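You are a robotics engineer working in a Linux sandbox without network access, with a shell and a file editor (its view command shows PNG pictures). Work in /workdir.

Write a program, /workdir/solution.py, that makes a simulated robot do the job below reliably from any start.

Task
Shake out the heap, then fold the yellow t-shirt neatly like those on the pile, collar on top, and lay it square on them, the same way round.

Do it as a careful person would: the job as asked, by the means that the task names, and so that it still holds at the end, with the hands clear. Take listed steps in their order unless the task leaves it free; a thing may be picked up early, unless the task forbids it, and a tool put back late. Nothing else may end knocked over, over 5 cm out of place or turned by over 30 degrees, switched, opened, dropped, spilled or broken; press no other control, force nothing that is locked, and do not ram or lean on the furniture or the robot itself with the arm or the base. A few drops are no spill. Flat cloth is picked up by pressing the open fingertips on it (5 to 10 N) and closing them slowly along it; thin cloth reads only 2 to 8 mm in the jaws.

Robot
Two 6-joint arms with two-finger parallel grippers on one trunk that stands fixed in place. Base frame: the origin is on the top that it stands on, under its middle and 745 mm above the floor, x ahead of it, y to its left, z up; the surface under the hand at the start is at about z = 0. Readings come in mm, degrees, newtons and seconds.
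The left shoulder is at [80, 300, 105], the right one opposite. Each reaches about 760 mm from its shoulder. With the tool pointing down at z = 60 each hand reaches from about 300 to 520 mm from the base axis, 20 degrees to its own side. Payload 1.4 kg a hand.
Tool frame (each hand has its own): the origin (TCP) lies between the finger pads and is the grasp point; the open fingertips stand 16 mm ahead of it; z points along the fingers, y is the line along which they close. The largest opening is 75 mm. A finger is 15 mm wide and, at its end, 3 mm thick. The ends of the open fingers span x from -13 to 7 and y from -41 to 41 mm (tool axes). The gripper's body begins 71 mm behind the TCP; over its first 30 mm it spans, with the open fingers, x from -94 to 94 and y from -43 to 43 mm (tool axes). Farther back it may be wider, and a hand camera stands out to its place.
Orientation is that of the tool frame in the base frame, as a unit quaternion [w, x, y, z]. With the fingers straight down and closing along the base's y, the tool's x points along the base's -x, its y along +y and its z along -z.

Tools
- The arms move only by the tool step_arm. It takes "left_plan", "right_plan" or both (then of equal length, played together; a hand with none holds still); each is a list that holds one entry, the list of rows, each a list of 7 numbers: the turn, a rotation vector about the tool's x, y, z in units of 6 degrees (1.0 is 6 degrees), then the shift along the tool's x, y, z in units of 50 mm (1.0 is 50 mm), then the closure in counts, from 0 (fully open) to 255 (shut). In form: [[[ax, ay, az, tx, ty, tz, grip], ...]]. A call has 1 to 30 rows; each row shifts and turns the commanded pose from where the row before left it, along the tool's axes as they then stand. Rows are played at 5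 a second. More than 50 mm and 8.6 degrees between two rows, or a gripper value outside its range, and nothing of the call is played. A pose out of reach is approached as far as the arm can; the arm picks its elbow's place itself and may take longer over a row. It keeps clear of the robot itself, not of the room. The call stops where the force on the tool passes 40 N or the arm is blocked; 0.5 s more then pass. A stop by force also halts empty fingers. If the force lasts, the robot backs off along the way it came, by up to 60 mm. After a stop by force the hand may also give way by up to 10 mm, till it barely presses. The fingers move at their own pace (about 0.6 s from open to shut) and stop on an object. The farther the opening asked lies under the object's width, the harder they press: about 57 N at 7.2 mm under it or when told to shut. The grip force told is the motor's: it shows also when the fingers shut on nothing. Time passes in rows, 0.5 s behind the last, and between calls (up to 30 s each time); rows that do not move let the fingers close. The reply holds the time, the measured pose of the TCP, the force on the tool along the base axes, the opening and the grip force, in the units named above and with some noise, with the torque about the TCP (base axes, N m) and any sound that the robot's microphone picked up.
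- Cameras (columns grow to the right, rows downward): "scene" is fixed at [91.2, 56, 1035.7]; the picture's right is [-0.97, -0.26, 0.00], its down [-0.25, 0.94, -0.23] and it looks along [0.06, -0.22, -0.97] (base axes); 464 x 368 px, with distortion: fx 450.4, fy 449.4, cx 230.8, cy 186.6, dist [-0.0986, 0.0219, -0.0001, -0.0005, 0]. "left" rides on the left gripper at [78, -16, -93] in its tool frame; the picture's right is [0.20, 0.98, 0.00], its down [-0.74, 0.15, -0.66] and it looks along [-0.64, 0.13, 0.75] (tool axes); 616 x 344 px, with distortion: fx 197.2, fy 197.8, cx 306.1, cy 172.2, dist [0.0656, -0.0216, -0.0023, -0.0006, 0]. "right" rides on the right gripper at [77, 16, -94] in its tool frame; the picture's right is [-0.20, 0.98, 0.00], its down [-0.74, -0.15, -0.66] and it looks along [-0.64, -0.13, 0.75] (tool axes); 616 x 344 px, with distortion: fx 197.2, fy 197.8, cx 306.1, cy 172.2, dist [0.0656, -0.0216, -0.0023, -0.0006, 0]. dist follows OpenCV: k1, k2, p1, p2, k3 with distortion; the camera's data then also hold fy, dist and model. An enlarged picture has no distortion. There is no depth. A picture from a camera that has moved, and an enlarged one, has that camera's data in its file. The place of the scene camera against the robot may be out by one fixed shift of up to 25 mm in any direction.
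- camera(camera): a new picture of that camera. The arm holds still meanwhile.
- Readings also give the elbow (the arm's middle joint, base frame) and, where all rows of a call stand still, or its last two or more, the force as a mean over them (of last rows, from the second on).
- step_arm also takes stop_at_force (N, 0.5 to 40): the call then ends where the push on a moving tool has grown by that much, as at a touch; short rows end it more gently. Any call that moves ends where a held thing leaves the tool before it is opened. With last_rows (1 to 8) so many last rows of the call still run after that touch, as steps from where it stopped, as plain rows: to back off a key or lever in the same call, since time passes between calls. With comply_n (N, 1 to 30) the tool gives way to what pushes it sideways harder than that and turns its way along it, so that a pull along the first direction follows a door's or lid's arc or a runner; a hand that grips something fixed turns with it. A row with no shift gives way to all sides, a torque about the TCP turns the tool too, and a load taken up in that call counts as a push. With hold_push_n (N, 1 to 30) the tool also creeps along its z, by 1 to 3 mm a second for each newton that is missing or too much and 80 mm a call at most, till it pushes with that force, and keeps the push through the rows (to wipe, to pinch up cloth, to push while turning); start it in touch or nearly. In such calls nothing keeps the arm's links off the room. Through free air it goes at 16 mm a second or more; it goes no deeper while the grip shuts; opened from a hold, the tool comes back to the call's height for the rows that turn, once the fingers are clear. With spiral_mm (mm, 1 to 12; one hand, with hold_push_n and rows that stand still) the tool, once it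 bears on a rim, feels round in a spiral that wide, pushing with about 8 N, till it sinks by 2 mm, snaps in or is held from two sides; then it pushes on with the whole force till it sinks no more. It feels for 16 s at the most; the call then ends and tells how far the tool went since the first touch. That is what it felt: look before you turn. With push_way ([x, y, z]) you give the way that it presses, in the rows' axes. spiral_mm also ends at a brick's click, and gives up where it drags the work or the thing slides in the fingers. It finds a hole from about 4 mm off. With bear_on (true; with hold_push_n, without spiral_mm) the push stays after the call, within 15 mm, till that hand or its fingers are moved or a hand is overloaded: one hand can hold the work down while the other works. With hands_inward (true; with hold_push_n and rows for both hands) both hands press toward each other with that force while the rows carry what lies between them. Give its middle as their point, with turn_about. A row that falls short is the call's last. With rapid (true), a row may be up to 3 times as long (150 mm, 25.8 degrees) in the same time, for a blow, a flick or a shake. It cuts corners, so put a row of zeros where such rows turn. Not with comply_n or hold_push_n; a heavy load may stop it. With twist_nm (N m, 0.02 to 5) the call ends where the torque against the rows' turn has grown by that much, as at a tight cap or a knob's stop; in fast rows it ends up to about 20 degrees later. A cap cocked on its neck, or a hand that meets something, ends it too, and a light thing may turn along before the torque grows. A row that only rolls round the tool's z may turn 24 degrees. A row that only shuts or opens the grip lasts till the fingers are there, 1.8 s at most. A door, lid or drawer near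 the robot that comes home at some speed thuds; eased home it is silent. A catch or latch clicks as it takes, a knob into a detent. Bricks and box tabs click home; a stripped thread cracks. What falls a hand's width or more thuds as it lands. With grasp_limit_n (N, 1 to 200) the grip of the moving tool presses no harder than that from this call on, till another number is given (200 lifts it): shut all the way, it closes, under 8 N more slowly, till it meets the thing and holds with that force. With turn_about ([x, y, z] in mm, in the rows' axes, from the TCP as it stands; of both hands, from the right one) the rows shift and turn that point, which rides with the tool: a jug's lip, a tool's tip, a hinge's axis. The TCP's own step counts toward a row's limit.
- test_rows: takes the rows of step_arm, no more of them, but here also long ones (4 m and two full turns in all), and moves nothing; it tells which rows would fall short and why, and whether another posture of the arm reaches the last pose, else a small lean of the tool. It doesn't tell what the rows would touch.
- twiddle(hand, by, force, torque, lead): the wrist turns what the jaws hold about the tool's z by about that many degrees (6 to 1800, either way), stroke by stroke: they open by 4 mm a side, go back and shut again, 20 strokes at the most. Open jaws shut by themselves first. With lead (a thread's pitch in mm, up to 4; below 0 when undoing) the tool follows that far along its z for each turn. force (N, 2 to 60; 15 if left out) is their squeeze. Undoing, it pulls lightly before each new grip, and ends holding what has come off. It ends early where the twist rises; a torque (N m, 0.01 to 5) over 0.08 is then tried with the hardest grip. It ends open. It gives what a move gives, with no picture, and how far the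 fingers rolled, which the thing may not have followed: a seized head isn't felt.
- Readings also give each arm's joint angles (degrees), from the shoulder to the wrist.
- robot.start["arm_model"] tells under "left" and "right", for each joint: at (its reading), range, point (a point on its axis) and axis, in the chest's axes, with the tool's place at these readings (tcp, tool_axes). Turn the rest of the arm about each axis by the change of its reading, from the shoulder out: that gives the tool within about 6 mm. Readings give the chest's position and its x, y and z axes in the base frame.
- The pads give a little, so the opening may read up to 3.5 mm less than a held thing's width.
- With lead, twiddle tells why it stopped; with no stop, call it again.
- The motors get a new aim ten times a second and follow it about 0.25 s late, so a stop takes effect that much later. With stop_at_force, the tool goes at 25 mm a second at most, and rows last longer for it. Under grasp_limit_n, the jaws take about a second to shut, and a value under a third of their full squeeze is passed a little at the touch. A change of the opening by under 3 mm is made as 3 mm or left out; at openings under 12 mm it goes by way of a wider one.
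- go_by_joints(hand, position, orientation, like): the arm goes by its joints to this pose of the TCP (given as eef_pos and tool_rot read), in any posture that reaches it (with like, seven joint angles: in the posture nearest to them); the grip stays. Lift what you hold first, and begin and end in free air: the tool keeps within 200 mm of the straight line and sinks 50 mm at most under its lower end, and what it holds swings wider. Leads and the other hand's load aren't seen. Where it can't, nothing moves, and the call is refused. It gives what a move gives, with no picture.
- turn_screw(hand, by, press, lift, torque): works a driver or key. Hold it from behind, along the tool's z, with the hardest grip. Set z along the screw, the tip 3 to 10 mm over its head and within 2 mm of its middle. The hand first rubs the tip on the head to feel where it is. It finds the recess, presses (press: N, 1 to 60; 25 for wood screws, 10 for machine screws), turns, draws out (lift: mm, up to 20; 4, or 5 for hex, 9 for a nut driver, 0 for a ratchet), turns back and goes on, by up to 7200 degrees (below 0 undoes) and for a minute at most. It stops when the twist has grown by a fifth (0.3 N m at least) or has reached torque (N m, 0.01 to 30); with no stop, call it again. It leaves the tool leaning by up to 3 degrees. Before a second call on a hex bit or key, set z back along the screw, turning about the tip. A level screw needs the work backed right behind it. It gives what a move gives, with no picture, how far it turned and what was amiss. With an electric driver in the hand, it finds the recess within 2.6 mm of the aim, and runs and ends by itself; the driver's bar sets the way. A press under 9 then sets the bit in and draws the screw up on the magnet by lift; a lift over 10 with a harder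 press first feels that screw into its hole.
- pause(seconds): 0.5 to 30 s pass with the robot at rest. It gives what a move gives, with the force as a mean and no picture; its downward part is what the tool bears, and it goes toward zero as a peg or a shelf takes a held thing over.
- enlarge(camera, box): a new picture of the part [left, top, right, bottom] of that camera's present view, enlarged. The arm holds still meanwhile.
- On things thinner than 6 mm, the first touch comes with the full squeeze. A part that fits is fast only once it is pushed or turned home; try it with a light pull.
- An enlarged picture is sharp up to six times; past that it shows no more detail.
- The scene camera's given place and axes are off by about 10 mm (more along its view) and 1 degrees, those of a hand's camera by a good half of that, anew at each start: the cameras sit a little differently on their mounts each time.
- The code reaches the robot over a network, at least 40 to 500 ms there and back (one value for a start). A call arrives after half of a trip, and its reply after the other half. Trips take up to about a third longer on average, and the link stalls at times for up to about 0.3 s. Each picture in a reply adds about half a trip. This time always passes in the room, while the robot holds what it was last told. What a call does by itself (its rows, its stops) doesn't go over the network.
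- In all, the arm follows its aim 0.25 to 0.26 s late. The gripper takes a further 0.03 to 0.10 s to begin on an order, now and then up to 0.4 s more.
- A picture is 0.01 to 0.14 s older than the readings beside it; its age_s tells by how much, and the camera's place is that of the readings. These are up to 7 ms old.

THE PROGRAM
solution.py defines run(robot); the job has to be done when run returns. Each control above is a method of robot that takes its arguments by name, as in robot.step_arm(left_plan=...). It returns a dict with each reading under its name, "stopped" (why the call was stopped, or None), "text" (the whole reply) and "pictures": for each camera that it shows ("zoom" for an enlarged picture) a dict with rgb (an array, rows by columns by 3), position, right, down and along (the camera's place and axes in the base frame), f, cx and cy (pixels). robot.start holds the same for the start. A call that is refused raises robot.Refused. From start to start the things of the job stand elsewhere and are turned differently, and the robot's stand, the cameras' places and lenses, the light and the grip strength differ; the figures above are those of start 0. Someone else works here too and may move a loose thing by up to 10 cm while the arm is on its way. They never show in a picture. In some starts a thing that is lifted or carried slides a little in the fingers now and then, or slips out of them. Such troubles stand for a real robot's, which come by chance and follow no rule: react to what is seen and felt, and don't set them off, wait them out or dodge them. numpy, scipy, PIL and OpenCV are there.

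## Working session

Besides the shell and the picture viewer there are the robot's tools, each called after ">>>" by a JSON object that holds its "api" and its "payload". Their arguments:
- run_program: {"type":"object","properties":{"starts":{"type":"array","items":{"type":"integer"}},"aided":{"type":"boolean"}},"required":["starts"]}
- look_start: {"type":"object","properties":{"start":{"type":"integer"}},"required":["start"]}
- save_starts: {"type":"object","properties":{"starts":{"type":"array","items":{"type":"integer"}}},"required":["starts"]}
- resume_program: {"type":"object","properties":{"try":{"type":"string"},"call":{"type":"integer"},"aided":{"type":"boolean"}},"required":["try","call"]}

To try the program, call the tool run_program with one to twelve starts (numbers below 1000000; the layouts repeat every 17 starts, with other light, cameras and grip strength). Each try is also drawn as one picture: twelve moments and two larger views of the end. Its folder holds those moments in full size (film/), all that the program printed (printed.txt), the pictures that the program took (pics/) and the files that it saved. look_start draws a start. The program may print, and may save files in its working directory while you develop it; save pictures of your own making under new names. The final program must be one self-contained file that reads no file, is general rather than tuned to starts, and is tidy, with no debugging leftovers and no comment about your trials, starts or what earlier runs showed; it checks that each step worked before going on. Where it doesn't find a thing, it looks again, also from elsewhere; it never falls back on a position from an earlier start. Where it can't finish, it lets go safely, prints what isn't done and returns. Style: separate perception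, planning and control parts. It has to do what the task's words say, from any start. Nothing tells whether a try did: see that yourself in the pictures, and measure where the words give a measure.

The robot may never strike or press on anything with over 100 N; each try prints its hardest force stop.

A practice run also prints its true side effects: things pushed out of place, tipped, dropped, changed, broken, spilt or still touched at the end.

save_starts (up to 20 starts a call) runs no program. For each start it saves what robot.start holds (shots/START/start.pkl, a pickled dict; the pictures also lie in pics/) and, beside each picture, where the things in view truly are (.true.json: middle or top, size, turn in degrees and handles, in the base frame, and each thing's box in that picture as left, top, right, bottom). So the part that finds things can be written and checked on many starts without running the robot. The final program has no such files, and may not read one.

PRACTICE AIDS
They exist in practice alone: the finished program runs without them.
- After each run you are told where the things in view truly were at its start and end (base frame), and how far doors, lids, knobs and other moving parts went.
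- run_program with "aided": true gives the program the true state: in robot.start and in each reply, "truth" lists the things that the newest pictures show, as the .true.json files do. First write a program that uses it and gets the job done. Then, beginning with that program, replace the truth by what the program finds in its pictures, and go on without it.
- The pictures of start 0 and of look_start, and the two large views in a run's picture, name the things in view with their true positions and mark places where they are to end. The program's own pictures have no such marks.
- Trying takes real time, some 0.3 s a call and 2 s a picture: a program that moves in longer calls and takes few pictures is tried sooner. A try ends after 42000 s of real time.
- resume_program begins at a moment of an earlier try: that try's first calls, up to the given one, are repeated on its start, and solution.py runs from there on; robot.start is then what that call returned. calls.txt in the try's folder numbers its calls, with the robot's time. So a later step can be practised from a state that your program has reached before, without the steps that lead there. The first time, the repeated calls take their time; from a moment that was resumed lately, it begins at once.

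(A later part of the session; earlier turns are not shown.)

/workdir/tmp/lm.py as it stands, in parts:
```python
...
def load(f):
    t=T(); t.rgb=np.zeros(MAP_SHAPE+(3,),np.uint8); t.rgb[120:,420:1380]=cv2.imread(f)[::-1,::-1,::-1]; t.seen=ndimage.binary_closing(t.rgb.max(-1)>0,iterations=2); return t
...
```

```bash
cd /workdir && cat src/f_station.py src/h_moves.py src/j_job.py
```

```text
from d_calib import *
from e_arms import *
from i_plans import *
# =============================================================================
# Control: looking and calibrating
# =============================================================================

GLANCES = ((380, 320, 90, 40), (360, 310, 105, 45), (380, 280, 45, 20))
SPOTS = ((385, 250, None), (370, 250, -90), (460, 240, 0), (470, 180, None), (430, 110, 80), (480, -40, -40),
         (320, -130, 30), (270, 30, -20), (380, 20, -90))


def park_pose(hand):
    return pose([450.0, 310.0 * SIDE[hand]], 120.0, 0.0, 68.0)


def showing_pose(cell, hand, tip, lean_bearing, camera, other):
    """A pose that shows the fingertips to the camera past the gripper's body, or None."""
    heading = bearing(tip[:2] - foot(hand))
    grid = np.array([(heading + spin, heading + way, size) for spin in range(-90, 91, 30) for way in range(-160, 161, 20)
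                     for size in range(30, 81, 8)])
    poses = on_tips(np.c_[np.tile(tip, (len(grid), 1)), grid[:, 0], (grid[:, 2] * direction(grid[:, 1])).T])
    sight = np.einsum("nij,i->nj", tool_axes(poses), unit(camera - tip))
    clear = np.degrees(np.arccos(-sight[:, 2])) > np.where(sight[:, 0] < -0.2, 62, 50)
    lowest = (cell.obstacle(hand, poses)[0][:, 3:8, 2] - BALL_RADII[3:8]).min(1)
    fine = clear & (lowest > tip[2] + 25) & (cell.strain(hand, poses, other) < 0.5)
    fine &= cell.strain(hand, poses - 65 * UP, other) < 0.5
    cost = grid[:, 2] / 20 + abs(grid[:, 1] - heading - lean_bearing) / 50 + abs(grid[:, 0] - heading) / 120
    return poses[fine][cost[fine].argmin()] if fine.any() else None


class Station:
    """The robot's senses and its basic moves."""

    def __init__(self, robot):
        self.robot = robot
        self.arms = Arms(robot)
        self.cell = self.arms.cell
        self.correction = (np.eye(3), np.zeros(3))

    def scene(self):
        return View(self.robot.camera(camera="scene")["pictures"]["scene"], *self.correction)

    def zoom(self, scene, middle, scale):
        half = scene.size / scale / 2
        middle = np.clip(middle, half, scene.size - half)
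        box = [int(round(v)) for v in (*(middle - half), *(middle + half))]
        return View(self.robot.enlarge(camera="scene", box=box)["pictures"]["zoom"], *self.correction)

    def look(self, colour=yellow, z=4.0, scale=3.2):
        """The shirt of that colour as it lies at height z, from the scene picture and enlarged tiles of it."""
        scene = self.scene()
        pixels = scene.pixels(np.pad(Cloth(TableMap([scene], z), colour).outline, ((0, 0), (0, 1)), constant_values=z))
        low, high = np.maximum(pixels.min(0) - 6, 0), np.minimum(pixels.max(0) + 6, scene.size)
        counts = np.ceil((high - low) / (scene.size / scale - 3)).astype(int)
        tiles = [self.zoom(scene, low + (high - low) * (np.array(tile) + 0.5) / counts, scale) for tile in np.ndindex(*counts)]
        return Cloth(TableMap([scene, *tiles], z), colour)

    def hand_view(self, hand):
        tcp, axes = self.arms.read(hand)
        true_tcp, true_axes = offset_tool(hand, tcp, axes, self.cell.offsets[hand])
        turn = true_axes @ axes.T
        return View(self.robot.camera(camera=hand)["pictures"][hand], turn, true_tcp - turn @ tcp)

    def spot_pile(self):
        """Glances to both sides with the hand cameras; gives the hand on the pile's side and about where the pile is."""
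        for x, y, spin, way in GLANCES:
            self.travel({hand: np.array([x, y * side, 150, spin * side, *(60 * direction(way * side))])
                         for hand, side in SIDE.items()})
            found = {hand: pink_patch(self.hand_view(hand), PILE_TOP + 20) for hand in SIDE}
            self.robot.note('spotted', found)  # DEV
            hand = max(found, key=lambda hand: found[hand][0])
            if found[hand][0] > 3000:
                way = found[hand][1] - foot(hand)
                return hand, foot(hand) + np.clip(np.linalg.norm(way), 300, 400) * unit(way)
        raise Setback("the pile is nowhere to be seen")

    def travel(self, targets, height=130.0, opening=None):
        """Brings empty hands to new poses over the top of what lies on the table."""
        legs = self.cell.route(self.arms.now, targets, height)
        if legs is None:
            raise Setback(f"no clear path for the {' and '.join(targets)} hand")
        for paths in legs:
            self.arms.play(paths, opening)

    def park(self, hands=tuple(SIDE)):
        away = {hand: park_pose(hand) for hand in hands if abs(self.arms.now[hand] - park_pose(hand)).max() > 25}
        if away:
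            self.travel(away)

    def stand_clear(self, hand):
        """Takes both hands away from the pile while it stands before this one."""
        self.travel({hand: pose([300, 480 * SIDE[hand]], 170, 40 * SIDE[hand], 20), OTHER[hand]: park_pose(OTHER[hand])}, 170)

    def view_from_above(self, hand, point):
        for target in viewing_poses(self.cell, hand, point):
            if self.cell.route(self.arms.now, {hand: target}, 190):
                self.travel({hand: target}, 190, {hand: OPEN})
                return self.hand_view(hand)
        raise NoWay("the hand's camera cannot get over the pile")

    def touch_table(self, hand):
        """Lowers the shut fingers until they meet the table; gives the tool as the motors tell it there."""
        above = self.arms.now[hand] - (tips_of(self.arms.now[hand])[2] - 34) * UP
        if self.arms.now[hand][2] > above[2] + 10:
            self.arms.move({hand: [above]}, pace=20.0, firm=[0])
        self.arms.play({hand: above - np.linspace(0, tips_of(above)[2] + 16, 12)[:, None] * UP}, stop_at_force=6)
        tcp, axes = self.arms.read(hand)
        felt = self.arms.reading["stopped"] and tcp[2] + FINGERTIP * axes[2, 2] < 30
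        return (tcp, axes) if felt else None

    def calibrate(self, pile):
        """Shows the fingertips to the scene camera and touches the table with them, clear of shirt and pile."""
        self.park()
        scene = self.scene()
        cloth = Cloth(TableMap([scene]))
        sightings, touches = [], []
        for hand, side in SIDE.items():
            other = self.cell.obstacle(OTHER[hand], self.arms.now[OTHER[hand]])
            for x, y, way in SPOTS:
                spot = np.array([x, y * side])
                bare = lookup(cloth.inside, spot) < -85
                tip = np.array([*spot, (36.0 if way is None else 70.0) if bare else 150.0])
                if way is None:
                    target = on_tips(pose(spot, tip[2], bearing(spot - foot(hand)), 6.0)) if bare else None
                else:
                    target = showing_pose(self.cell, hand, tip, way * side, scene.position, other)
                if target is None:
                    continue
                balls = self.cell.obstacle(hand, target)[0]
                over = np.maximum(lookup(cloth.inside, balls) + 30, PILE_RADIUS - np.linalg.norm(balls[:, :2] - pile, axis=1))
                if bare and ((balls[:, 2] - BALL_RADII < 100) & (over + BALL_RADII > 0))[:-1].any():
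                    bare, tip[2], target = False, 150.0, target + (150.0 - tip[2]) * UP
                try:
                    self.travel({hand: target}, opening={hand: 0.0})
                    if way is not None and scene.shows(tip, 4):
                        tcp, axes = self.arms.read(hand)
                        zoom = self.zoom(scene, scene.pixels(tip), 4.5)
                        pixel = find_fingertips(zoom, tcp, axes)
                        self.robot.keep('tip', hand, zoom, (tcp, axes), pixel)  # DEV
                        if pixel is not None:
                            sightings.append((hand, (tcp, axes), zoom.rays(pixel)[0]))
                    tool = self.touch_table(hand) if bare else None
                    if tool is not None:
                        touches.append((hand, tool))
                except Setback:
                    self.robot.note('calib setback', hand, x, y)  # DEV
                    continue
            self.park([hand])
        offsets, self.correction, misses = fit_calibration(scene, sightings, touches)
        self.robot.keep('calib', scene, sightings, touches)  # DEV
        self.robot.note('calib', len(sightings), len(touches), np.degrees(offsets['left']), np.degrees(offsets['right']), misses)  # DEV
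        self.arms.set_offsets(offsets)
from f_station import *
# =============================================================================
# Control: handling the cloth and the pile
# =============================================================================

EMPTY_GAP = 0.4
PILE_PRESS = 20.0


def stiffness(hand, point):
    """How many newtons the fingertips press for each mm that they are aimed below the table."""
    return np.interp(np.linalg.norm(point[:2] - foot(hand)), [170, 260, 350, 450, 560], [4.5, 2.8, 2.4, 1.8, 1.0])


class Handler:
    """Pinches cloth, and hangs, lays and carries it; slides the pile."""

    def __init__(self, station):
        self.station, self.arms, self.cell = station, station.arms, station.cell

    def empty(self, hands):
        return [hand for hand in hands if self.arms.gap(hand) < EMPTY_GAP]

    def press(self, poses, force, opening):
        """Sets the open fingertips down at these poses, pressing with about that force."""
        arms = self.arms
        arms.play({hand: np.array([arms.now[hand], (arms.now[hand] + p) / 2, p + 10 * UP, p - force / stiffness(hand, p) * UP])
                   for hand, p in poses.items()}, opening)
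        amiss = {hand: force - arms.force(hand)[2] for hand in poses}
        further = {hand: arms.now[hand] - np.array([[0], [min(0.7 * lack / stiffness(hand, poses[hand]), 8)]]) * UP
                   for hand, lack in amiss.items() if not -10 < lack < 5}
        if further:
            arms.play(further)

    def pinch(self, grips, closed):
        """Closes the fingers along the table; a hand that stays empty tries again, harder and farther in."""
        arms, hands = self.arms, list(grips)
        for force, inward in ((12, 0), (16, 6), (19, 13)):
            opening = {hand: grips[hand].opening + inward for hand in hands}
            landing = {hand: grips[hand].landing(closed[hand]) - np.r_[inward * grips[hand].outward, np.zeros(4)] for hand in hands}
            if inward:
                arms.play({hand: np.array([arms.now[hand], closed[hand] + 20 * UP, p + 35 * UP]) for hand, p in landing.items()})
                arms.grip(opening)
            self.press(landing, force, opening)
            sweep = np.array([0, 0.4, 0.65, 0.85, 0.97, 0.99, 1.0])[:, None]
            arms.play({hand: arms.now[hand] + sweep * (closed[hand] - grips[hand].landing(closed[hand]) - 0.5 * UP) for hand in hands},
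                      {hand: opening[hand] * np.array([0.85, 0.62, 0.4, 0.18, 0, 0]) for hand in hands})
            self.station.robot.note('pinched', {h: tips_of(arms.measured(h)) - np.r_[grips[h].point, 0] for h in hands})  # DEV
            hands = self.empty(hands)
            if not hands:
                return
        raise Setback("the fingers did not catch the cloth")

    def take(self, ways):
        """Makes the pinch of the first of these ways that the hands can get to, and gives that way."""
        for way in ways:
            grips, closed = way[:2]
            landing = {hand: grips[hand].landing(closed[hand]) for hand in grips}
            for rise in (60, 40):
                up = self.cell.rows({**self.arms.now, **landing}, {hand: [p + rise * UP] for hand, p in landing.items()}, (), 80, 20)
                legs = up and self.cell.route(self.arms.now, {hand: up[hand][-1] for hand in grips}, 135)
                if legs:
                    self.station.robot.note('take', closed, {h: p[-1] for h, p in way[2].items()})  # DEV
                    for paths in legs:
                        self.arms.play(paths, {hand: grip.opening for hand, grip in grips.items()})
                    self.pinch(grips, closed)
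                    return way
        raise NoWay("the hands cannot get to the cloth")

    def follow(self, paths):
        self.arms.play(paths)
        if self.empty(paths):
            raise Setback("the cloth slipped from the fingers")

    def let_go(self, ways, opening=26.0):
        """Opens the fingers a little, and strokes the pinched cloth flat by drawing them off the given ways."""
        arms = self.arms
        arms.grip(dict.fromkeys(ways, opening))
        for length in (42, 28, 14, 0):
            keys = {hand: arms.now[hand] + np.r_[length * way, np.zeros(4)] + np.array([[3], [45]]) * UP for hand, way in ways.items()}
            paths = self.cell.rows(arms.now, keys, (), 22.0, 20.0)
            if paths:
                return arms.play(paths)
        arms.play({hand: arms.now[hand] + np.array([[0], [12], [25]]) * UP for hand in ways})

    def carry(self, moves, pace=40.0):
        """Makes one move, or two at once."""
        _, _, paths, courses = self.take(carries(self.cell, self.arms.now, moves, pace))
        self.follow(paths)
        self.let_go({hand: unit(course[-1, :2] - course[-2, :2]) for hand, course in courses.items()})

    def stretch(self, hang, widest):
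        """Draws the raised hands apart until the cloth is taut."""
        hang.span = widest
        self.arms.move(sequence(hang.aloft(565, HANG_HEIGHT)), pace=10, stop_at_force=7)
        left, right = (tips_of(self.arms.measured(hand)) for hand in SIDE)
        hang.span = np.linalg.norm(left - right) - 12

    def shake_out(self, grips, length, near, shakes, stroke, widest=0.0):
        """Holds the cloth up by two grips, shakes it and lays it out; with `widest`, it is first drawn taut."""
        _, _, paths, hang = self.take(lifts(self.cell, self.arms.now, grips, 15 if widest else -16, widest))
        self.follow(paths)
        if widest:
            self.stretch(hang, widest)
        self.station.robot.note('span', hang.span)  # DEV
        self.follow(hang.laying(self.arms.now, length, np.array(near), shakes, 70 if widest else 55))
        self.let_go({hand: direction(stroke * side) for hand, side in SIDE.items()})

    def slide(self, hand, path):
        """Presses the open fingers on the pile and takes it along the path, making up for the arm's give."""
        arms = self.arms
        self.station.travel({hand: path[0] + 60 * UP}, 190, {hand: OPEN})
        arms.play({hand: np.linspace(arms.now[hand], path[0], 4)})
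        arms.play({hand: np.vstack([np.tile(path[0], (7, 1)), path])}, hold_push_n=PILE_PRESS)
        for _ in range(2):
            lag = path[-1, :2] - arms.measured(hand)[:2]
            if np.linalg.norm(lag) > 10:
                self.push_by(hand, lag)
        self.push_by(hand, arms.measured(hand)[:2] - arms.now[hand][:2])
        arms.play({hand: arms.now[hand] + np.array([[0], [15], [40], [65]]) * UP})
        self.station.robot.note('crept', arms.read(hand)[0] - arms.aim[hand][0])  # DEV
        arms.settle(hand)
        self.station.robot.note('settled', arms.read(hand)[0] - arms.aim[hand][0])  # DEV

    def push_by(self, hand, shift):
        shares = np.linspace(0, 1, 2 + int(np.linalg.norm(shift) / 15))[:, None]
        self.arms.play({hand: self.arms.now[hand] + shares * np.r_[shift, np.zeros(4)]}, hold_push_n=PILE_PRESS)
from h_moves import *
# =============================================================================
# The job
# =============================================================================

PACKET_TOP = PILE_TOP + 14.0


class Job:
    def __init__(self, robot):
        self.station = Station(robot)
        self.handler = Handler(self.station)
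        self.arms, self.cell = self.station.arms, self.station.cell
        self.cloth = self.frame = self.pile_place = self.pile_hand = None

    def prepare(self):
        self.pile_hand, glimpsed = self.station.spot_pile()
        self.cell.open_side = SIDE[self.pile_hand]
        area, centre = pink_patch(self.station.view_from_above(self.pile_hand, glimpsed))
        self.pile_place = centre if area else glimpsed
        self.station.robot.note('pile at', glimpsed, area, centre)  # DEV
        self.station.calibrate(self.pile_place)

    def locate(self, name, points, guess, shift=80, turn=25):
        self.station.park()
        self.cloth = self.station.look()
        self.frame, fit = match(self.cloth, points, guess, shift, turn)
        self.station.robot.show(name, self.cloth.rgb, [], [self.cloth.outline, self.frame.place(points)])  # DEV
        self.station.robot.note('located', name, self.frame.origin, round(self.frame.heading, 1), round(fit, 2), self.cloth.area)  # DEV
        return fit

    def open_heap(self):
        self.station.park()
        self.cloth = self.station.look()
        side = self.cell.open_side
        self.handler.shake_out(outer_grips(self.cloth), 280, [210, 20 * side], 2, 120, widest=490)
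        return self.locate('cuff', pattern(end=295), Frame([500, 45 * side], 180))

    def hang_by_hem(self, y=42, shakes=1):
        y *= self.cell.open_side
        self.handler.shake_out(hem_grips(self.cloth, self.frame), 390, [168, y], shakes, 140)
        return self.locate('hem', pattern(), Frame([145, y], 0))

    def fold_by_hanging(self):
        side = self.cell.open_side
        hem, shoulder = fold_line_grips(self.cloth, self.frame, side)
        self.handler.shake_out({self.pile_hand: hem, OTHER[self.pile_hand]: shoulder}, 320, [250, 25 * side], 1, 100)
        return self.locate('sidehang', pattern([-side]), Frame([335, 222 * side], -90 * side))

    def carry(self, moves, pace=40.0):
        """Makes the moves at once if the arms can, else one after the other."""
        try:
            self.handler.carry(moves, pace)
        except NoWay:
            if len(moves) == 1:
                raise
            self.station.robot.note('one by one')  # DEV
            for move in moves:
                self.handler.carry([move], pace)

    def fold_side(self, side, folded):
        moves = side_fold(self.cloth, self.frame, side)
        if moves:
            self.carry(moves)
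        return self.locate('side', pattern(folded), self.frame, 20, 5)

    def fold_across(self):
        self.handler.carry(cross_fold(self.cloth, self.frame), 45.0)
        return self.locate('half', FOLDED, self.frame, 30, 10)

    def find_pile(self, colour=pink, z=PILE_TOP):
        return find_pile(self.station.view_from_above(self.pile_hand, self.pile_place), colour, z)

    def fetch_pile(self, home):
        hand = self.pile_hand
        for goal in pile_places(self.cloth, self.frame, home):
            if any(carries(self.cell, self.arms.now, stacking(self.cloth, self.frame, goal), 45.0)):
                self.station.robot.note('goal', goal.place(FOLDED_MIDDLE), goal.heading)  # DEV
                self.handler.slide(hand, sliding(self.cell, hand, home, goal, PILE_TOP))
                return self.look_at_pile('pile', pink, PILE_TOP, goal)[0]
        raise NoWay("there is no place where both hands reach the pile")

    def look_at_pile(self, name, colour, z, guess):
        self.station.stand_clear(self.pile_hand)
        top = self.station.look(colour, z - 4)
        frame, fit = match(top, FOLDED, guess, 40, 20)
        self.station.robot.show(name, top.rgb, [], [top.outline, frame.place(FOLDED)])  # DEV
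        self.station.robot.note('located', name, frame.place(FOLDED_MIDDLE), round(frame.heading, 1), round(fit, 2), top.area)  # DEV
        return frame, fit

    def lay_on(self, pile):
        self.handler.carry(stacking(self.cloth, self.frame, pile), 45.0)
        return self.look_at_pile('laid', yellow, PACKET_TOP, pile)

    def return_pile(self, pile, home):
        self.handler.slide(self.pile_hand, sliding(self.cell, self.pile_hand, pile, home, PACKET_TOP))
        return self.find_pile(yellow, PACKET_TOP)
```

```bash
cd /workdir && cat src/dev.py tmp/fake.py tmp/dry.sh tmp/sum.sh tmp/maps.py tmp/lm.py; ls runs | tail -14; ls runs/017_start2 runs/017_start2/pics runs/017_start2/film
```

```text
import os,time,json,pickle,sys,traceback
import numpy as np
np.set_printoptions(precision=1,suppress=True,linewidth=220)
def start_no():
    import re
    return int(re.search(r'start(\d+)',os.getcwd()).group(1))
class Log:
    """wraps robot: logs every call to log.txt"""
    def __init__(s,robot):
        s._r=robot; s.start=robot.start; s.Refused=robot.Refused; s.t0=time.time(); s.n=0; s.f=open('log.txt','w'); s.truth=robot.start.get('truth'); s.recs=open('recs.pkl','wb')
    def note(s,*a):
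        print('#',*a,file=s.f,flush=True)
    def keep(s,*a):
        with open('keep.pkl','ab') as f: pickle.dump((s.n,)+a,f)
    def show(s,name,rgb,marks=(),lines=()):
        import cv2
        im=np.ascontiguousarray(rgb[120:,420:1380][::-1,::-1,::-1]); cv2.imwrite(f'map_{s.n:03d}_{name}.png',im)
        with open('maps.pkl','ab') as f: pickle.dump((f'map_{s.n:03d}_{name}.png',marks,lines,s.truth),f)
    def __getattr__(s,name):
        fn=getattr(s._r,name)
        def call(**kw):
            r=fn(**kw); s.n+=1
            o=f"{s.n} {name} real={time.time()-s.t0:.0f} t={r.get('time_s')} "+' '.join(f'{k}={len(v[0]) if k.endswith("plan") else v}' for k,v in kw.items())
            for h in ('left','right'):
                if h+'_plan' in kw and h+'_eef_pos' in r:
                    o+=f" | {h[0]} {np.round(r[h+'_eef_pos'],1).tolist()} F={np.round(r[h+'_contact_force']).astype(int).tolist()} gap={r[h+'_finger_gap']}"
            if r.get('stopped'): o+=' STOP '+r['stopped'][:90]
            ex=[l for l in r['text'].split('\n') if not l.startswith(('left_','right_','left joints','right joints','hardest','stops so','chest','time_s','taken','stopped')) and 'times' not in l]
            if ex: o+=' TEXT '+'; '.join(ex)
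            if r.get('truth') and r.get('pictures'):
                s.truth=r['truth']
                for t in r['truth']:
                    if 'yellow' in t['name']: o+=f" TRUE own={np.array(t['own_corners']).astype(int).tolist()} neck={np.array(t['neck']).astype(int).tolist()} open={t['lies_open']} top={t['top_z']}"
            print(o,file=s.f,flush=True)
            pickle.dump((s.n,name,kw,{k:v for k,v in r.items() if k!='pictures'}),s.recs); s.recs.flush()
            return r
        return call
    def shirt(s):
        return [t for t in s.truth if 'yellow' in t['name']][0]
def guarded(fn):
    def run(robot):
        r=Log(robot)
        try: fn(r)
        except Exception: r.note(traceback.format_exc())
        print(' '*2500)
    return run
def stream(f):
    f=open(f,'rb'); o=[]
    while True:
        try:o.append(pickle.load(f))
        except EOFError: return o
def dry(J):
    """in a dry run, the looks give a made-up shirt near the expected place"""
    if 'tmp' not in os.getcwd(): return
    sys.path.insert(0,'/workdir/tmp'); import lm,j_job as j
    rng=np.random.default_rng(start_no()); g=lm.side_of(start_no())
    t=[t for t in J.station.robot.start['truth'] if 'pink' in t['name']] or [dict(centre=[55,583],yaw=-104)]; home=j.Frame(np.array(t[0]['centre'][:2]),t[0]['yaw']+90,j.FOLDED_MIDDLE)
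    def jog(F,k=1): return j.Frame(F.place([200,0])+rng.normal(0,8*k,2),F.heading+rng.normal(0,2.5*k),[200,0])
    def locate(name,points,guess,*a):
        J.station.park(); J.frame=jog(guess,.2 if a else 1); J.cloth=lm.synth(points,J.frame,g>0 and name=='hem'); J.station.robot.note('located',name); return .95
    def look_at_pile(name,c,z,guess): J.station.stand_clear(J.pile_hand); return jog(guess),.9
    J.locate=locate; J.look_at_pile=look_at_pile
    import f_station; j.pink_patch=f_station.pink_patch=lambda v,z=0:(2e4*(v.position[1]*g>0),home.place(j.FOLDED_MIDDLE)); j.find_pile=lambda *a:(home,.9)
def things(robot):
    return [(t['name'][7:10],t['centre'][:2],t.get('yaw')) for t in robot.truth or []]
import sys,os,pickle,json,time,importlib.util,numpy as np
from scipy.spatial.transform import Rotation
class Fake:
    class Refused(Exception): pass
    def __init__(s,n):
        n=n if os.path.exists(f'/workdir/shots/{n}') else n%17
        s.start=pickle.load(open(f'/workdir/shots/{n}/start.pkl','rb')); s.start['truth']=json.load(open(f'/workdir/shots/{n}/pics/000_scene.true.json'))['things']; s.r=dict(s.start); s.r['text']=''
    def step_arm(s,rapid=False,**kw):
        s.r=dict(s.r); s.r['pictures']={}; s.r['stopped']=None
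        for h in ('left','right'):
            if h+'_plan' not in kw: continue
            p=np.array(s.r[h+'_eef_pos']);R=Rotation.from_quat(s.r[h+'_tool_rot'],scalar_first=True); rows=np.array(kw[h+'_plan'][0]); assert len(rows)<=30
            for w in rows:
                assert np.linalg.norm(w[:3])*6<=8.6*(3 if rapid else 1) and np.linalg.norm(w[3:6])<=(3 if rapid else 1),w
                p=p+R.apply(w[3:6]*50);R=R*Rotation.from_rotvec(w[:3]*6,degrees=True)
            if 'stop_at_force' in kw and (p+R.apply([0,0,16]))[2]<0: p[2]-=(p+R.apply([0,0,16]))[2]-1; s.r['stopped']='stopped in row 3'
            s.r[h+'_eef_pos']=p.tolist();s.r[h+'_tool_rot']=R.as_quat(scalar_first=True).tolist();s.r[h+'_finger_gap']=max(4,round(75*(1-w[6]/255),1))
            s.r[h+'_contact_force']=[0,0,max(0,3*(-(p+R.apply([0,0,16]))[2]))]
        s.r['time_s']=round(s.r['time_s']+0.6+0.2*len(rows),1); return s.r
    def go_by_joints(s,**k): return s.r
    def pause(s,seconds): return s.r
    def camera(s,camera): return dict(text='',stopped=None,truth=s.start['truth'],pictures={camera:s.start['pictures'][camera]})
    def enlarge(s,camera,box): return dict(text='',stopped=None,truth=s.start['truth'],pictures={'zoom':s.start['pictures'][camera]})
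if __name__=='__main__':
    sp=importlib.util.spec_from_file_location('sol','/workdir/solution.py');m=importlib.util.module_from_spec(sp);sp.loader.exec_module(m)
    for n in map(int,sys.argv[1:]):
        d=f'/workdir/tmp/f_start{n}';os.system('rm -rf '+d);os.makedirs(d,exist_ok=True);os.chdir(d);f=Fake(n);t=time.time()
        so=sys.stdout;sys.stdout=open('out.txt','w');m.run(f);sys.stdout=so
        L=open('log.txt').read(); print(n,'sim',f.r['time_s'],'cpu',round(time.time()-t,1),[l.strip()[:110] for l in L.strip().split('\n') if 'solution.py' in l or 'Error' in l or 'etback' in l])
cd /workdir; a=("$@"); n=$(( (${#a[@]}+1)/2 )); (python tmp/fake.py ${a[@]:0:n} > tmp/o1.txt 2>&1 & python tmp/fake.py ${a[@]:n} > tmp/o2.txt 2>&1; wait); cat tmp/o1.txt tmp/o2.txt | cut -c1-330
# sum.sh RUN [regex]
for d in $(ls -d /workdir/runs/$1_* | sort -t t -k3 -n); do echo "== ${d##*/}"; grep -E "${2:-STOP|SLIP|Setback|NoWay|Error|Refused|reach}" $d/log.txt | grep -v "stop_at_force\|raise \|left the tool" | cut -c1-${3:-260}; done
# maps.py RUNGLOB [namepattern] [cols] [scale] [x0 x1 y0 y1]
import sys,glob,fnmatch; sys.path.insert(0,'/workdir/src')
from b_sight import *
from dev import stream
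a=sys.argv; pats=(a[2] if len(a)>2 else '*').split(','); cols=int(a[3]) if len(a)>3 else 4; sc=float(a[4]) if len(a)>4 else .5
x0,x1,y0,y1=map(int,a[5:9]) if len(a)>5 else (60,640,-380,380)
ds=[]
for g in a[1].split(','): ds+=sorted(glob.glob('/workdir/tmp/'+g if g[0] in 'fs' else f'/workdir/runs/{g}' + ('' if 'start' in g else '_*')),key=lambda r:int(r.split('start')[-1].split('_')[0]))
def px(p): return (int((y1-p[1])*sc),int((x1-p[0])*sc))
ims=[]
for d in ds:
    try: M=stream(d+'/maps.pkl')
    except FileNotFoundError: continue
    if pats==['last']: M=M[-1:]
    for f,marks,lines,truth in M:
        if pats!=['last'] and not any(fnmatch.fnmatch(f,f'*{p}*') for p in pats): continue
        im=cv2.imread(d+'/'+f); X=700; Y=480
        im=cv2.resize(im[X-x1:X-x0,Y-y1:Y-y0],None,fx=sc,fy=sc,interpolation=cv2.INTER_AREA if sc<1 else cv2.INTER_CUBIC)
        for l in lines[1:]: cv2.polylines(im,[np.array([px(p) for p in l])],True,(255,0,255),1)
        for p in marks: cv2.circle(im,px(p),2,(0,0,255),-1)
        tx=d.split('start')[-1]+' '+f[4:-4]
        for t in truth or []:
            if 'yellow' in t['name']:
                tx+=f" {t['lies_open']}"
                for p,n in zip(t['own_corners']+[t['neck']],'hiBAN'): u=px(p); cv2.putText(im,n,(u[0]-4,u[1]+4),0,.4,(200,0,0),1)
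        cv2.putText(im,tx,(3,14),0,.5,(0,0,255),1); ims.append(im)
while len(ims)%cols: ims.append(ims[0]*0)
cv2.imwrite('/workdir/tmp/a.png',np.vstack([np.hstack(ims[i:i+cols]) for i in range(0,len(ims),cols)]))
import sys,glob,time; sys.path.insert(0,'/workdir/src')
from g_shirt import *
from dev import stream
class T: pass
def load(f):
    t=T(); t.rgb=np.zeros(MAP_SHAPE+(3,),np.uint8); t.rgb[120:,420:1380]=cv2.imread(f)[::-1,::-1,::-1]; t.seen=ndimage.binary_closing(t.rgb.max(-1)>0,iterations=2); return t
def each(pat,names=None):
    for d in sorted(glob.glob('/workdir/runs/'+pat),key=lambda r:(r.split('_')[0],int(r.split('start')[-1].split('_')[0]))):
        try: M=stream(d+'/maps.pkl')
        except FileNotFoundError: continue
        for f,marks,lines,truth in M:
            if names and f[8:-4] not in names: continue
            y=[t for t in truth or [] if 'yellow' in t['name']]
            yield d.split('/')[-1]+' '+f[4:-4],load(d+'/'+f),y[0] if y else None
class Sheet:
    def __init__(s,sc=.5,box=(60,640,-380,380)): s.ims=[]; s.sc=sc; s.box=box
    def add(s,rgb,text='',pts=(),pts2=(),box=None):
        x0,x1,y0,y1=[int(v) for v in (box if box is not None else s.box)]; P=400
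        im=np.pad(rgb,((P,P),(P,P),(0,0)))[x0+140+P:x1+140+P,y0+900+P:y1+900+P][::-1,::-1,::-1]
        im=cv2.resize(np.ascontiguousarray(im),None,fx=s.sc,fy=s.sc,interpolation=cv2.INTER_AREA if s.sc<1 else cv2.INTER_CUBIC)
        for q,c,r in ((pts,(0,0,255),1),(pts2,(255,0,0),3)):
            for p in q: cv2.circle(im,(int((y1-p[1]-.5)*s.sc),int((x1-p[0]-.5)*s.sc)),r,c,-1)
        for k,t in enumerate(text.split('\n')): cv2.putText(im,t,(3,14+14*k),0,.45,(0,0,200),1)
        s.ims.append(im)
    def save(s,cols=4,name='a'):
        h=max(i.shape[0] for i in s.ims); w=max(i.shape[1] for i in s.ims); ims=[np.pad(i,((0,h-i.shape[0]),(0,w-i.shape[1]),(0,0))) for i in s.ims]
        while len(ims)%cols: ims.append(ims[0]*0)
        cv2.imwrite(f'/workdir/tmp/{name}.png',np.vstack([np.hstack(ims[i:i+cols]) for i in range(0,len(ims),cols)]))
import json,pickle
def picture(f):
    p={k:(np.array(v) if isinstance(v,list) else v) for k,v in json.load(open(f[:-4]+'.json')).items()}; p['rgb']=cv2.imread(f)[...,::-1]; return p
def side_of(s): return 1 if s%17 in (3,4,6,7,9,10,14,16) else -1
def synth(points,F,flower=False):
    t=T(); t.rgb=np.full(MAP_SHAPE+(3,),150,np.uint8); t.seen=np.ones(MAP_SHAPE,bool)
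    cv2.fillPoly(t.rgb,[(F.place(points)-MAP_ORIGIN)[:,::-1].round().astype(np.int32)],(240,200,50))
    if flower: cv2.circle(t.rgb,tuple(int(v) for v in (F.place(FLOWER)-MAP_ORIGIN)[::-1]),35,(90,110,230),-1)
    return Cloth(t)
np.set_printoptions(precision=1,suppress=True,linewidth=200)
def explain(C,now,paths,every=2):
    from c_reach import joint_angles,tool_axes,linkage,BALL_RADII,JOINT_LIMITS
    n=len(next(iter(paths.values())))
    for k in range(0,n,every):
        o=''; B={}; bad=False
        for h in SIDE:
            p=paths[h][k] if h in paths else now[h]; a,room=joint_angles(h,p[:3],tool_axes(p)); B[h]=linkage(h,a)[2]; d=np.degrees(a); m=np.minimum(d-JOINT_LIMITS[0],JOINT_LIMITS[1]-d)
            cl=C.clearance(h,B[h]); bad|=min(m.min(),room,cl)<0
            o+=f" {p.round().astype(int).tolist()} j{m.argmin()+1}:{m.min():.0f} rm{room:.0f} cl{cl:.0f} |"
        G=np.linalg.norm(B['left'][:,None]-B['right'],axis=-1)-BALL_RADII[:,None]-BALL_RADII
        if bad or G.min()<20 or k==0 or k>=n-every: print(k,o,round(G.min()),[int(v) for v in np.unravel_index(G.argmin(),G.shape)])
016_start13
016_start7
017_start0
017_start1
017_start11
017_start14
017_start16
017_start2
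017_start3
017_start4
017_start5
017_start6
017_start8
017_start9
runs/017_start2:
calls.txt
film
film.png
keep.pkl
log.txt
map_053_cuff.png
map_066_hem.png
map_079_side.png
map_091_side.png
map_101_half.png
map_113_pile.png
map_123_laid.png
maps.pkl
pics
printed.txt
recs.pkl
solution.py

runs/017_start2/film:
00_0s.png
01_14s.png
02_39s.png
03_56s.png
04_68s.png
05_96s.png
06_110s.png
07_140s.png
08_163s.png
09_183s.png
10_227s.png
11_247s.png

runs/017_start2/pics:
000_left.json
000_left.png
000_right.json
000_right.png
000_scene.json
000_scene.png
002_left.json
002_left.png
003_right.json
003_right.png
006_right.json
006_right.png
008_scene.json
008_scene.png
013_zoom.json
013_zoom.png
018_zoom.json
018_zoom.png
026_zoom.json
026_zoom.png
031_zoom.json
031_zoom.png
036_zoom.json
036_zoom.png
038_zoom.json
038_zoom.png
048_scene.json
048_scene.png
049_zoom.json
049_zoom.png
064_scene.json
064_scene.png
065_zoom.json
065_zoom.png
066_zoom.json
066_zoom.png
067_zoom.json
067_zoom.png
068_zoom.json
068_zoom.png
080_scene.json
080_scene.png
081_zoom.json
081_zoom.png
082_zoom.json
082_zoom.png
083_zoom.json
083_zoom.png
084_zoom.json
084_zoom.png
095_scene.json
095_scene.png
096_zoom.json
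096_zoom.png
097_zoom.json
097_zoom.png
098_zoom.json
098_zoom.png
099_zoom.json
099_zoom.png
108_scene.json
108_scene.png
109_zoom.json
109_zoom.png
110_zoom.json
110_zoom.png
111_zoom.json
111_zoom.png
112_zoom.json
112_zoom.png
122_scene.json
122_scene.png
123_zoom.json
123_zoom.png
124_zoom.json
124_zoom.png
126_right.json
126_right.png
136_scene.json
136_scene.png
137_zoom.json
137_zoom.png
148_scene.json
148_scene.png
149_zoom.json
149_zoom.png
159_right.json
159_right.png
```

```bash
cd /workdir && python tmp/maps.py 017_start2,017_start3,017_start4 'hem,sidehang,side,half,laid' 5 0.42 60 640 -450 450
```

```text
(no output)
```

View /workdir/tmp/a.png

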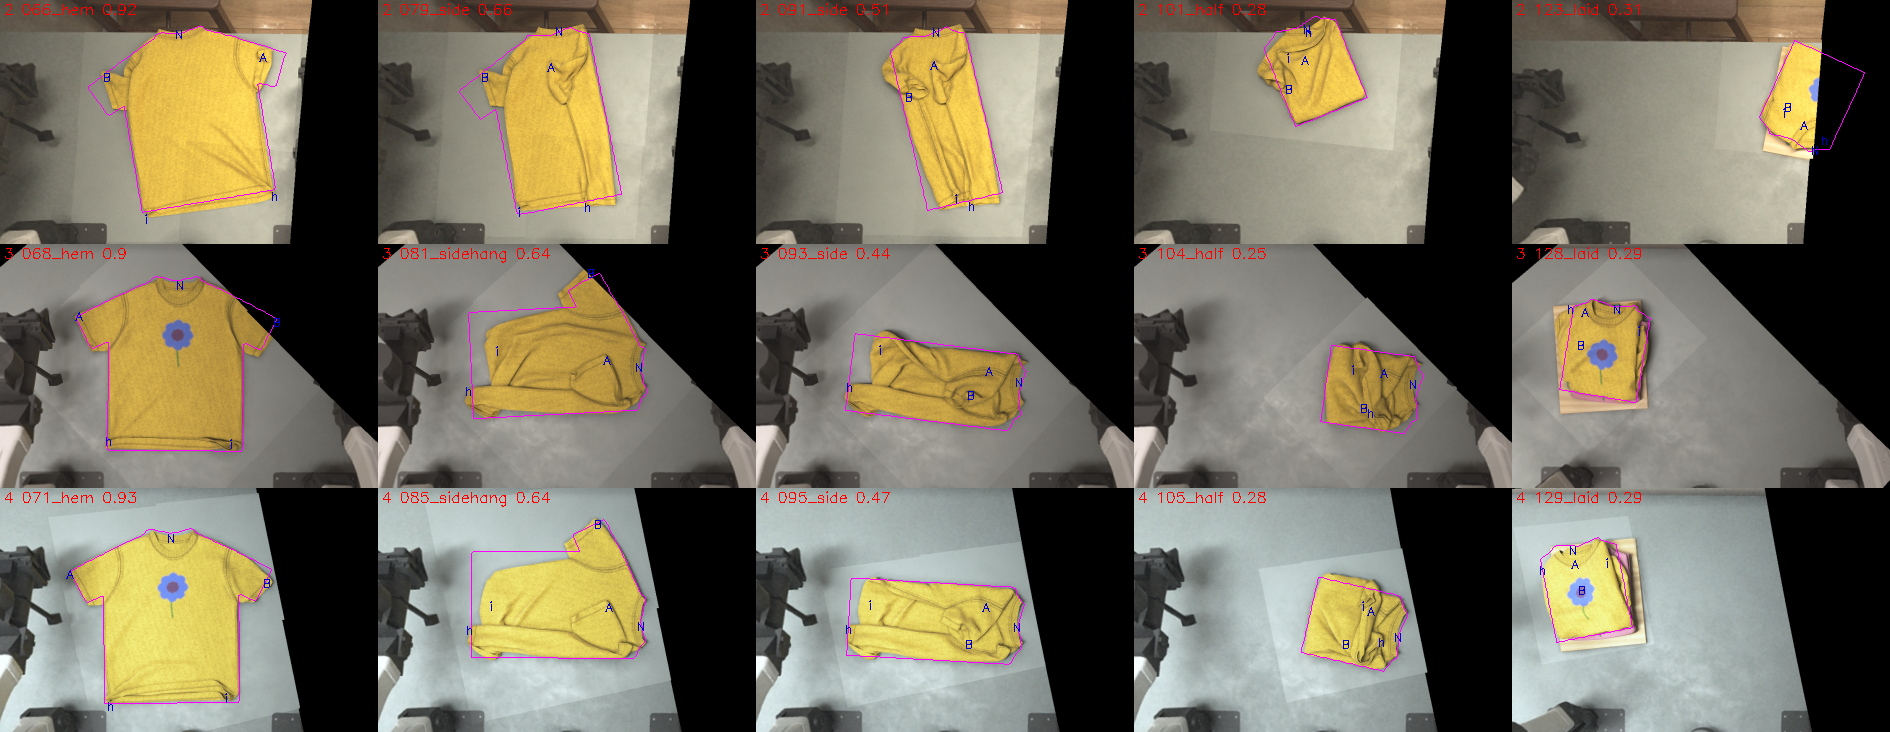

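```bash
cd /workdir && bash tmp/sum.sh 017 'STOP|SLIP|Setback|NoWay|Error|Refused|reach' 420
```

```text
== 017_start0
87 step_arm real=1530 t=165.6 left_plan=12 right_plan=12 rapid=True | l [179.1, -53.8, 120.0] F=[0, 3, -1] gap=25.5 | r [445.8, 18.0, 130.8] F=[4, 0, 0] gap=26.1 TEXT left hand out of reach, approached as far as the arm can: row 1 (row 1: the arm would meet the other arm; short by 14.0 mm and 2.0 degrees)
a_head.Setback: left hand out of reach, approached as far as the arm can: row 1 (row 1: the arm would meet the other arm; short by 14.0 mm and 2.0 degrees)
== 017_start1
112 step_arm real=2021 t=195.6 left_plan=3 right_plan=3 | l [146.8, -2.1, 27.8] F=[1, -1, 0] gap=48.2 | r [139.7, -118.3, 21.4] F=[0, -1, 3] gap=47.7 STOP stopped in row 3 (right hand): the force on the tool passed its limit at 49 N (the reading
a_head.Setback: stopped in row 3 (right hand): the force on the tool passed its limit at 49 N (the readings are from after the stop); the commanded pose is now the measured one
== 017_start2
== 017_start3
== 017_start4
== 017_start5
78 step_arm real=1501 t=156.4 right_plan=3 left_plan=3 | l [182.4, -192.8, 31.1] F=[0, 5, -1] gap=48.0 | r [449.7, -254.7, 31.3] F=[-1, 0, 0] gap=48.0 TEXT left hand out of reach, approached as far as the arm can: row 2 (row 2: joint 4 at its end (1 is at the shoulder); short by 10.0 mm and 3.0 degrees)
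a_head.Setback: left hand out of reach, approached as far as the arm can: row 2 (row 2: joint 4 at its end (1 is at the shoulder); short by 10.0 mm and 3.0 degrees)
== 017_start6
124 step_arm real=2542 t=212.8 right_plan=3 left_plan=3 | l [221.7, 21.0, 24.3] F=[0, -1, 1] gap=47.6 | r [352.9, -21.9, 31.7] F=[-1, 0, -1] gap=47.6 STOP stopped in row 3 (left hand): the force on the tool passed its limit at 48 N (the readings
a_head.Setback: stopped in row 3 (left hand): the force on the tool passed its limit at 48 N (the readings are from after the stop) (hand on the other arm); the commanded pose is now the measured one
== 017_start8
75 step_arm real=1369 t=150.4 right_plan=3 left_plan=3 | l [175.1, -185.9, 42.9] F=[0, -2, -1] gap=47.5 | r [429.6, -266.0, 32.0] F=[-1, 0, 1] gap=47.9 TEXT left hand out of reach, approached as far as the arm can: row 2 (row 2: joint 4 at its end (1 is at the shoulder); short by 13.0 mm and 4.0 degrees)
a_head.Setback: left hand out of reach, approached as far as the arm can: row 2 (row 2: joint 4 at its end (1 is at the shoulder); short by 13.0 mm and 4.0 degrees)
== 017_start9
128 step_arm real=2302 t=223.3 right_plan=3 left_plan=3 | l [250.6, 38.3, 28.9] F=[0, 0, 3] gap=47.7 | r [422.3, 24.1, 40.2] F=[-3, -4, -1] gap=47.7 TEXT right hand out of reach, approached as far as the arm can: row 2 (row 2: joint 4 at its end (1 is at the shoulder); short by 7.0 mm and 2.0 degrees)
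a_head.Setback: right hand out of reach, approached as far as the arm can: row 2 (row 2: joint 4 at its end (1 is at the shoulder); short by 7.0 mm and 2.0 degrees)
== 017_start11
110 step_arm real=2123 t=191.3 left_plan=3 right_plan=3 | l [135.3, -21.1, 27.9] F=[0, 2, 2] gap=47.6 | r [151.0, -142.3, 36.8] F=[0, 0, 1] gap=48.1 TEXT right hand out of reach, approached as far as the arm can: row 2 (row 2: the arm would meet the robot's body; short by 10.0 mm and 3.0 degrees)
a_head.Setback: right hand out of reach, approached as far as the arm can: row 2 (row 2: the arm would meet the robot's body; short by 10.0 mm and 3.0 degrees)
== 017_start14
102 step_arm real=2523 t=218.7 left_plan=4 right_plan=4 | l [359.9, -124.4, 32.5] F=[-4, 4, 0] gap=25.7 | r [219.2, -167.7, 28.8] F=[-1, 0, 0] gap=25.7 TEXT right hand out of reach, approached as far as the arm can: row 2 (row 2: the arm would meet the robot's body; short by 5.0 mm and 1.0 degrees)
a_head.Setback: right hand out of reach, approached as far as the arm can: row 2 (row 2: the arm would meet the robot's body; short by 5.0 mm and 1.0 degrees)
== 017_start16
108 step_arm real=2327 t=193.0 left_plan=4 right_plan=4 rapid=True | l [339.8, -134.8, 28.8] F=[-4, 5, 3] gap=26.1 | r [214.5, -163.4, 32.2] F=[-2, 0, 0] gap=26.4 TEXT right hand out of reach, approached as far as the arm can: row 1 (row 1: the arm would meet the robot's body; short by 5.0 mm and 2.0 degrees)
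a_head.Setback: right hand out of reach, approached as far as the arm can: row 1 (row 1: the arm would meet the robot's body; short by 5.0 mm and 2.0 degrees)
```

```bash
cd /workdir && python - <<'E'
import pickle,numpy as np
np.set_printoptions(precision=1,suppress=True,linewidth=200)
s=pickle.load(open('shots/0/start.pkl','rb'))
for j in s['arm_model']['left']['joints'] if 'joints' in s['arm_model']['left'] else s['arm_model']['left'].items(): print(j)
E
grep -h "# calib" runs/017_*/log.txt | cut -c1-150; cat runs/017_start2/log.txt | awk '{print $1,$2,$3,$4}' | grep -v "^#" | awk 'NR%6==0' | tr '\n' ';'
```

```text
('at', [0.12, 50.21, 0.0, 32.56, 68.21, 89.87, -0.16])
('range', [[-148.0, 173.0], [-88.0, 118.0], [0.0, 0.0], [2.0, 175.0], [-88.0, 88.0], [2.0, 178.0], [-118.0, 118.0]])
('point', [[60.0, 300.0, -40.9], [80.0, 299.9, 0.0], [80.0, 299.9, 0.0], [282.9, 299.5, 169.0], [518.4, 299.0, 259.3], [588.8, 298.9, 213.8], [571.4, 298.8, 163.8]])
('axis', [[0.0, 0.0, -1.0], [0.0021, 1.0, 0.0], [0.0, 0.0, 0.0], [0.0021, 1.0, 0.0], [0.0021, 1.0, 0.0], [0.8745, -0.0019, 0.4851], [-0.4851, 0.0033, 0.8745]])
('slides', [False, False, False, False, False, False, False])
('tcp', [596.5, 298.6, 27.9])
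('tool_axes', [[-0.8744, 0.0047, -0.4851], [0.0057, 1.0, -0.0006], [0.4851, -0.0033, -0.8745]])
# calib 9 11 [ 0.2  0.3 -0.4  0.8  0.3  0.1] [ 0.1  0.6 -0.9  0.7 -0.1 -1.2] [-0.1 -0.2 -0.1  0.4 -0.5  0.   0.1  0.5  0.   0.1  0.2 -0.   0.1 -0.9  0
# calib 11 13 [ 0.7  0.4 -0.4  0.8 -0.8 -0.2] [ 0.4  1.2 -1.8  1.6 -1.2 -0.3] [-0.1 -0.2 -0.1  0.4 -0.6  0.1 -0.2  0.3 -0.1  0.3  0.8 -0.1  0.4 -0.3  
# calib 9 12 [ 0.6  1.  -1.4  1.4 -0.6 -0.2] [-0.   1.2 -1.6  2.3 -0.5 -2. ] [ 0.5 -0.1  0.2 -0.1  0.  -0.  -0.1  0.4 -0.1  0.1 -0.1  0.  -0.1 -0.2  0
# calib 6 9 [ 0.4  0.3 -0.5 -0.5 -0.6  1.6] [-0.5  0.2 -0.5 -1.3  0.2 -0.5] [ 0.1 -0.6 -0.2 -0.2  0.3  0.1 -0.   0.3  0.1  0.   0.5  0.1  0.3 -0.7 -0.
# calib 10 8 [ 1.1 -0.2 -0.  -1.3 -2.  -1.6] [ 0.6  0.4 -0.8 -1.2 -1.3 -1.4] [ 0.3 -0.1 -0.1 -0.6  0.1  0.1 -0.3  0.1  0.   0.5  0.2 -0.2  0.6 -0.  -0
# calib 5 8 [-0.7  0.1 -0.6 -1.9 -0.1  2.4] [ 0.   0.6 -0.8  0.7  0.  -0. ] [ 0.7 -0.5 -0.1 -0.2 -0.1 -0.1  0.2  0.5  0.2 -0.2 -0.1 -0.1 -0.3  0.4  0.
# calib 4 9 [-0.2  0.  -0.3 -1.   0.9  0.2] [-0.3  0.4 -0.7 -0.3 -0.6 -0.1] [ 0.2  0.1  0.   0.4 -0.3 -0.  -0.4  0.3 -0.  -0.2  0.  -0.  -0.1  0.2 -0.
# calib 6 9 [-0.6  0.4 -0.8 -1.9 -0.9  2.1] [-1.5  0.2 -0.4  0.1  1.7  0.3] [ 0.1 -1.1 -0.4 -0.1  0.3  0.1  0.1  0.3  0.1 -0.2  0.6  0.1  0.3 -0.1  0.
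# calib 6 10 [ 0.7  0.6 -0.8  0.8 -0.2  2.2] [-0.2  0.7 -0.9  1.4  0.8 -1.4] [-0.3  0.8  0.1 -0.1 -0.1 -0.   0.3 -0.8  0.   0.1 -0.2  0.1 -0.8  0.3 -0
# calib 7 8 [ 1.4  0.4 -0.5  0.8  0.7 -1.2] [ 0.3 -0.2 -0.1 -2.8  1.7 -0.1] [ 0.4  0.7 -0.3  0.5 -0.6 -0.1 -0.3 -0.8  0.1 -0.  -0.5  0.2 -0.4  0.3 -0.
# calib setback left 430 110
# calib 7 9 [-0.7  0.2 -0.5  0.2 -0.1 -0.2] [ 0.2  0.8 -1.3  0.1  0.7 -1.4] [-0.   0.2 -0.1 -0.1 -0.7  0.4  0.1  0.2 -0.1 -0.1  0.4 -0.1 -0.   0.3 -0.
# calib 9 10 [-0.8  0.6 -1.   0.6  1.3  1.8] [-0.3  0.6 -0.6  1.4 -0.7 -0.5] [ 0.  -0.4 -0.2  0.5 -0.1  0.2 -0.3  0.4 -0.   0.3  0.3  0.2 -0.4  0.4 -0
6 step_arm real=21 t=8.0;12 step_arm real=36 t=17.4;18 step_arm real=50 t=27.6;24 step_arm real=63 t=38.6;30 step_arm real=75 t=47.9;36 step_arm real=89 t=59.2;42 step_arm real=331 t=75.8;48 step_arm real=776 t=96.4;54 step_arm real=791 t=101.8;60 step_arm real=1299 t=120.9;66 enlarge real=1311 t=None;72 step_arm real=1587 t=141.5;78 enlarge real=1634 t=None;84 step_arm real=1780 t=159.0;90 enlarge real=1839 t=None;96 step_arm real=2066 t=178.0;102 step_arm real=2119 t=186.0;108 step_arm real=2154 t=196.5;114 step_arm real=2174 t=205.4;120 step_arm real=2707 t=228.9;126 step_arm real=2843 t=241.1;132 camera real=2919 t=None;
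```

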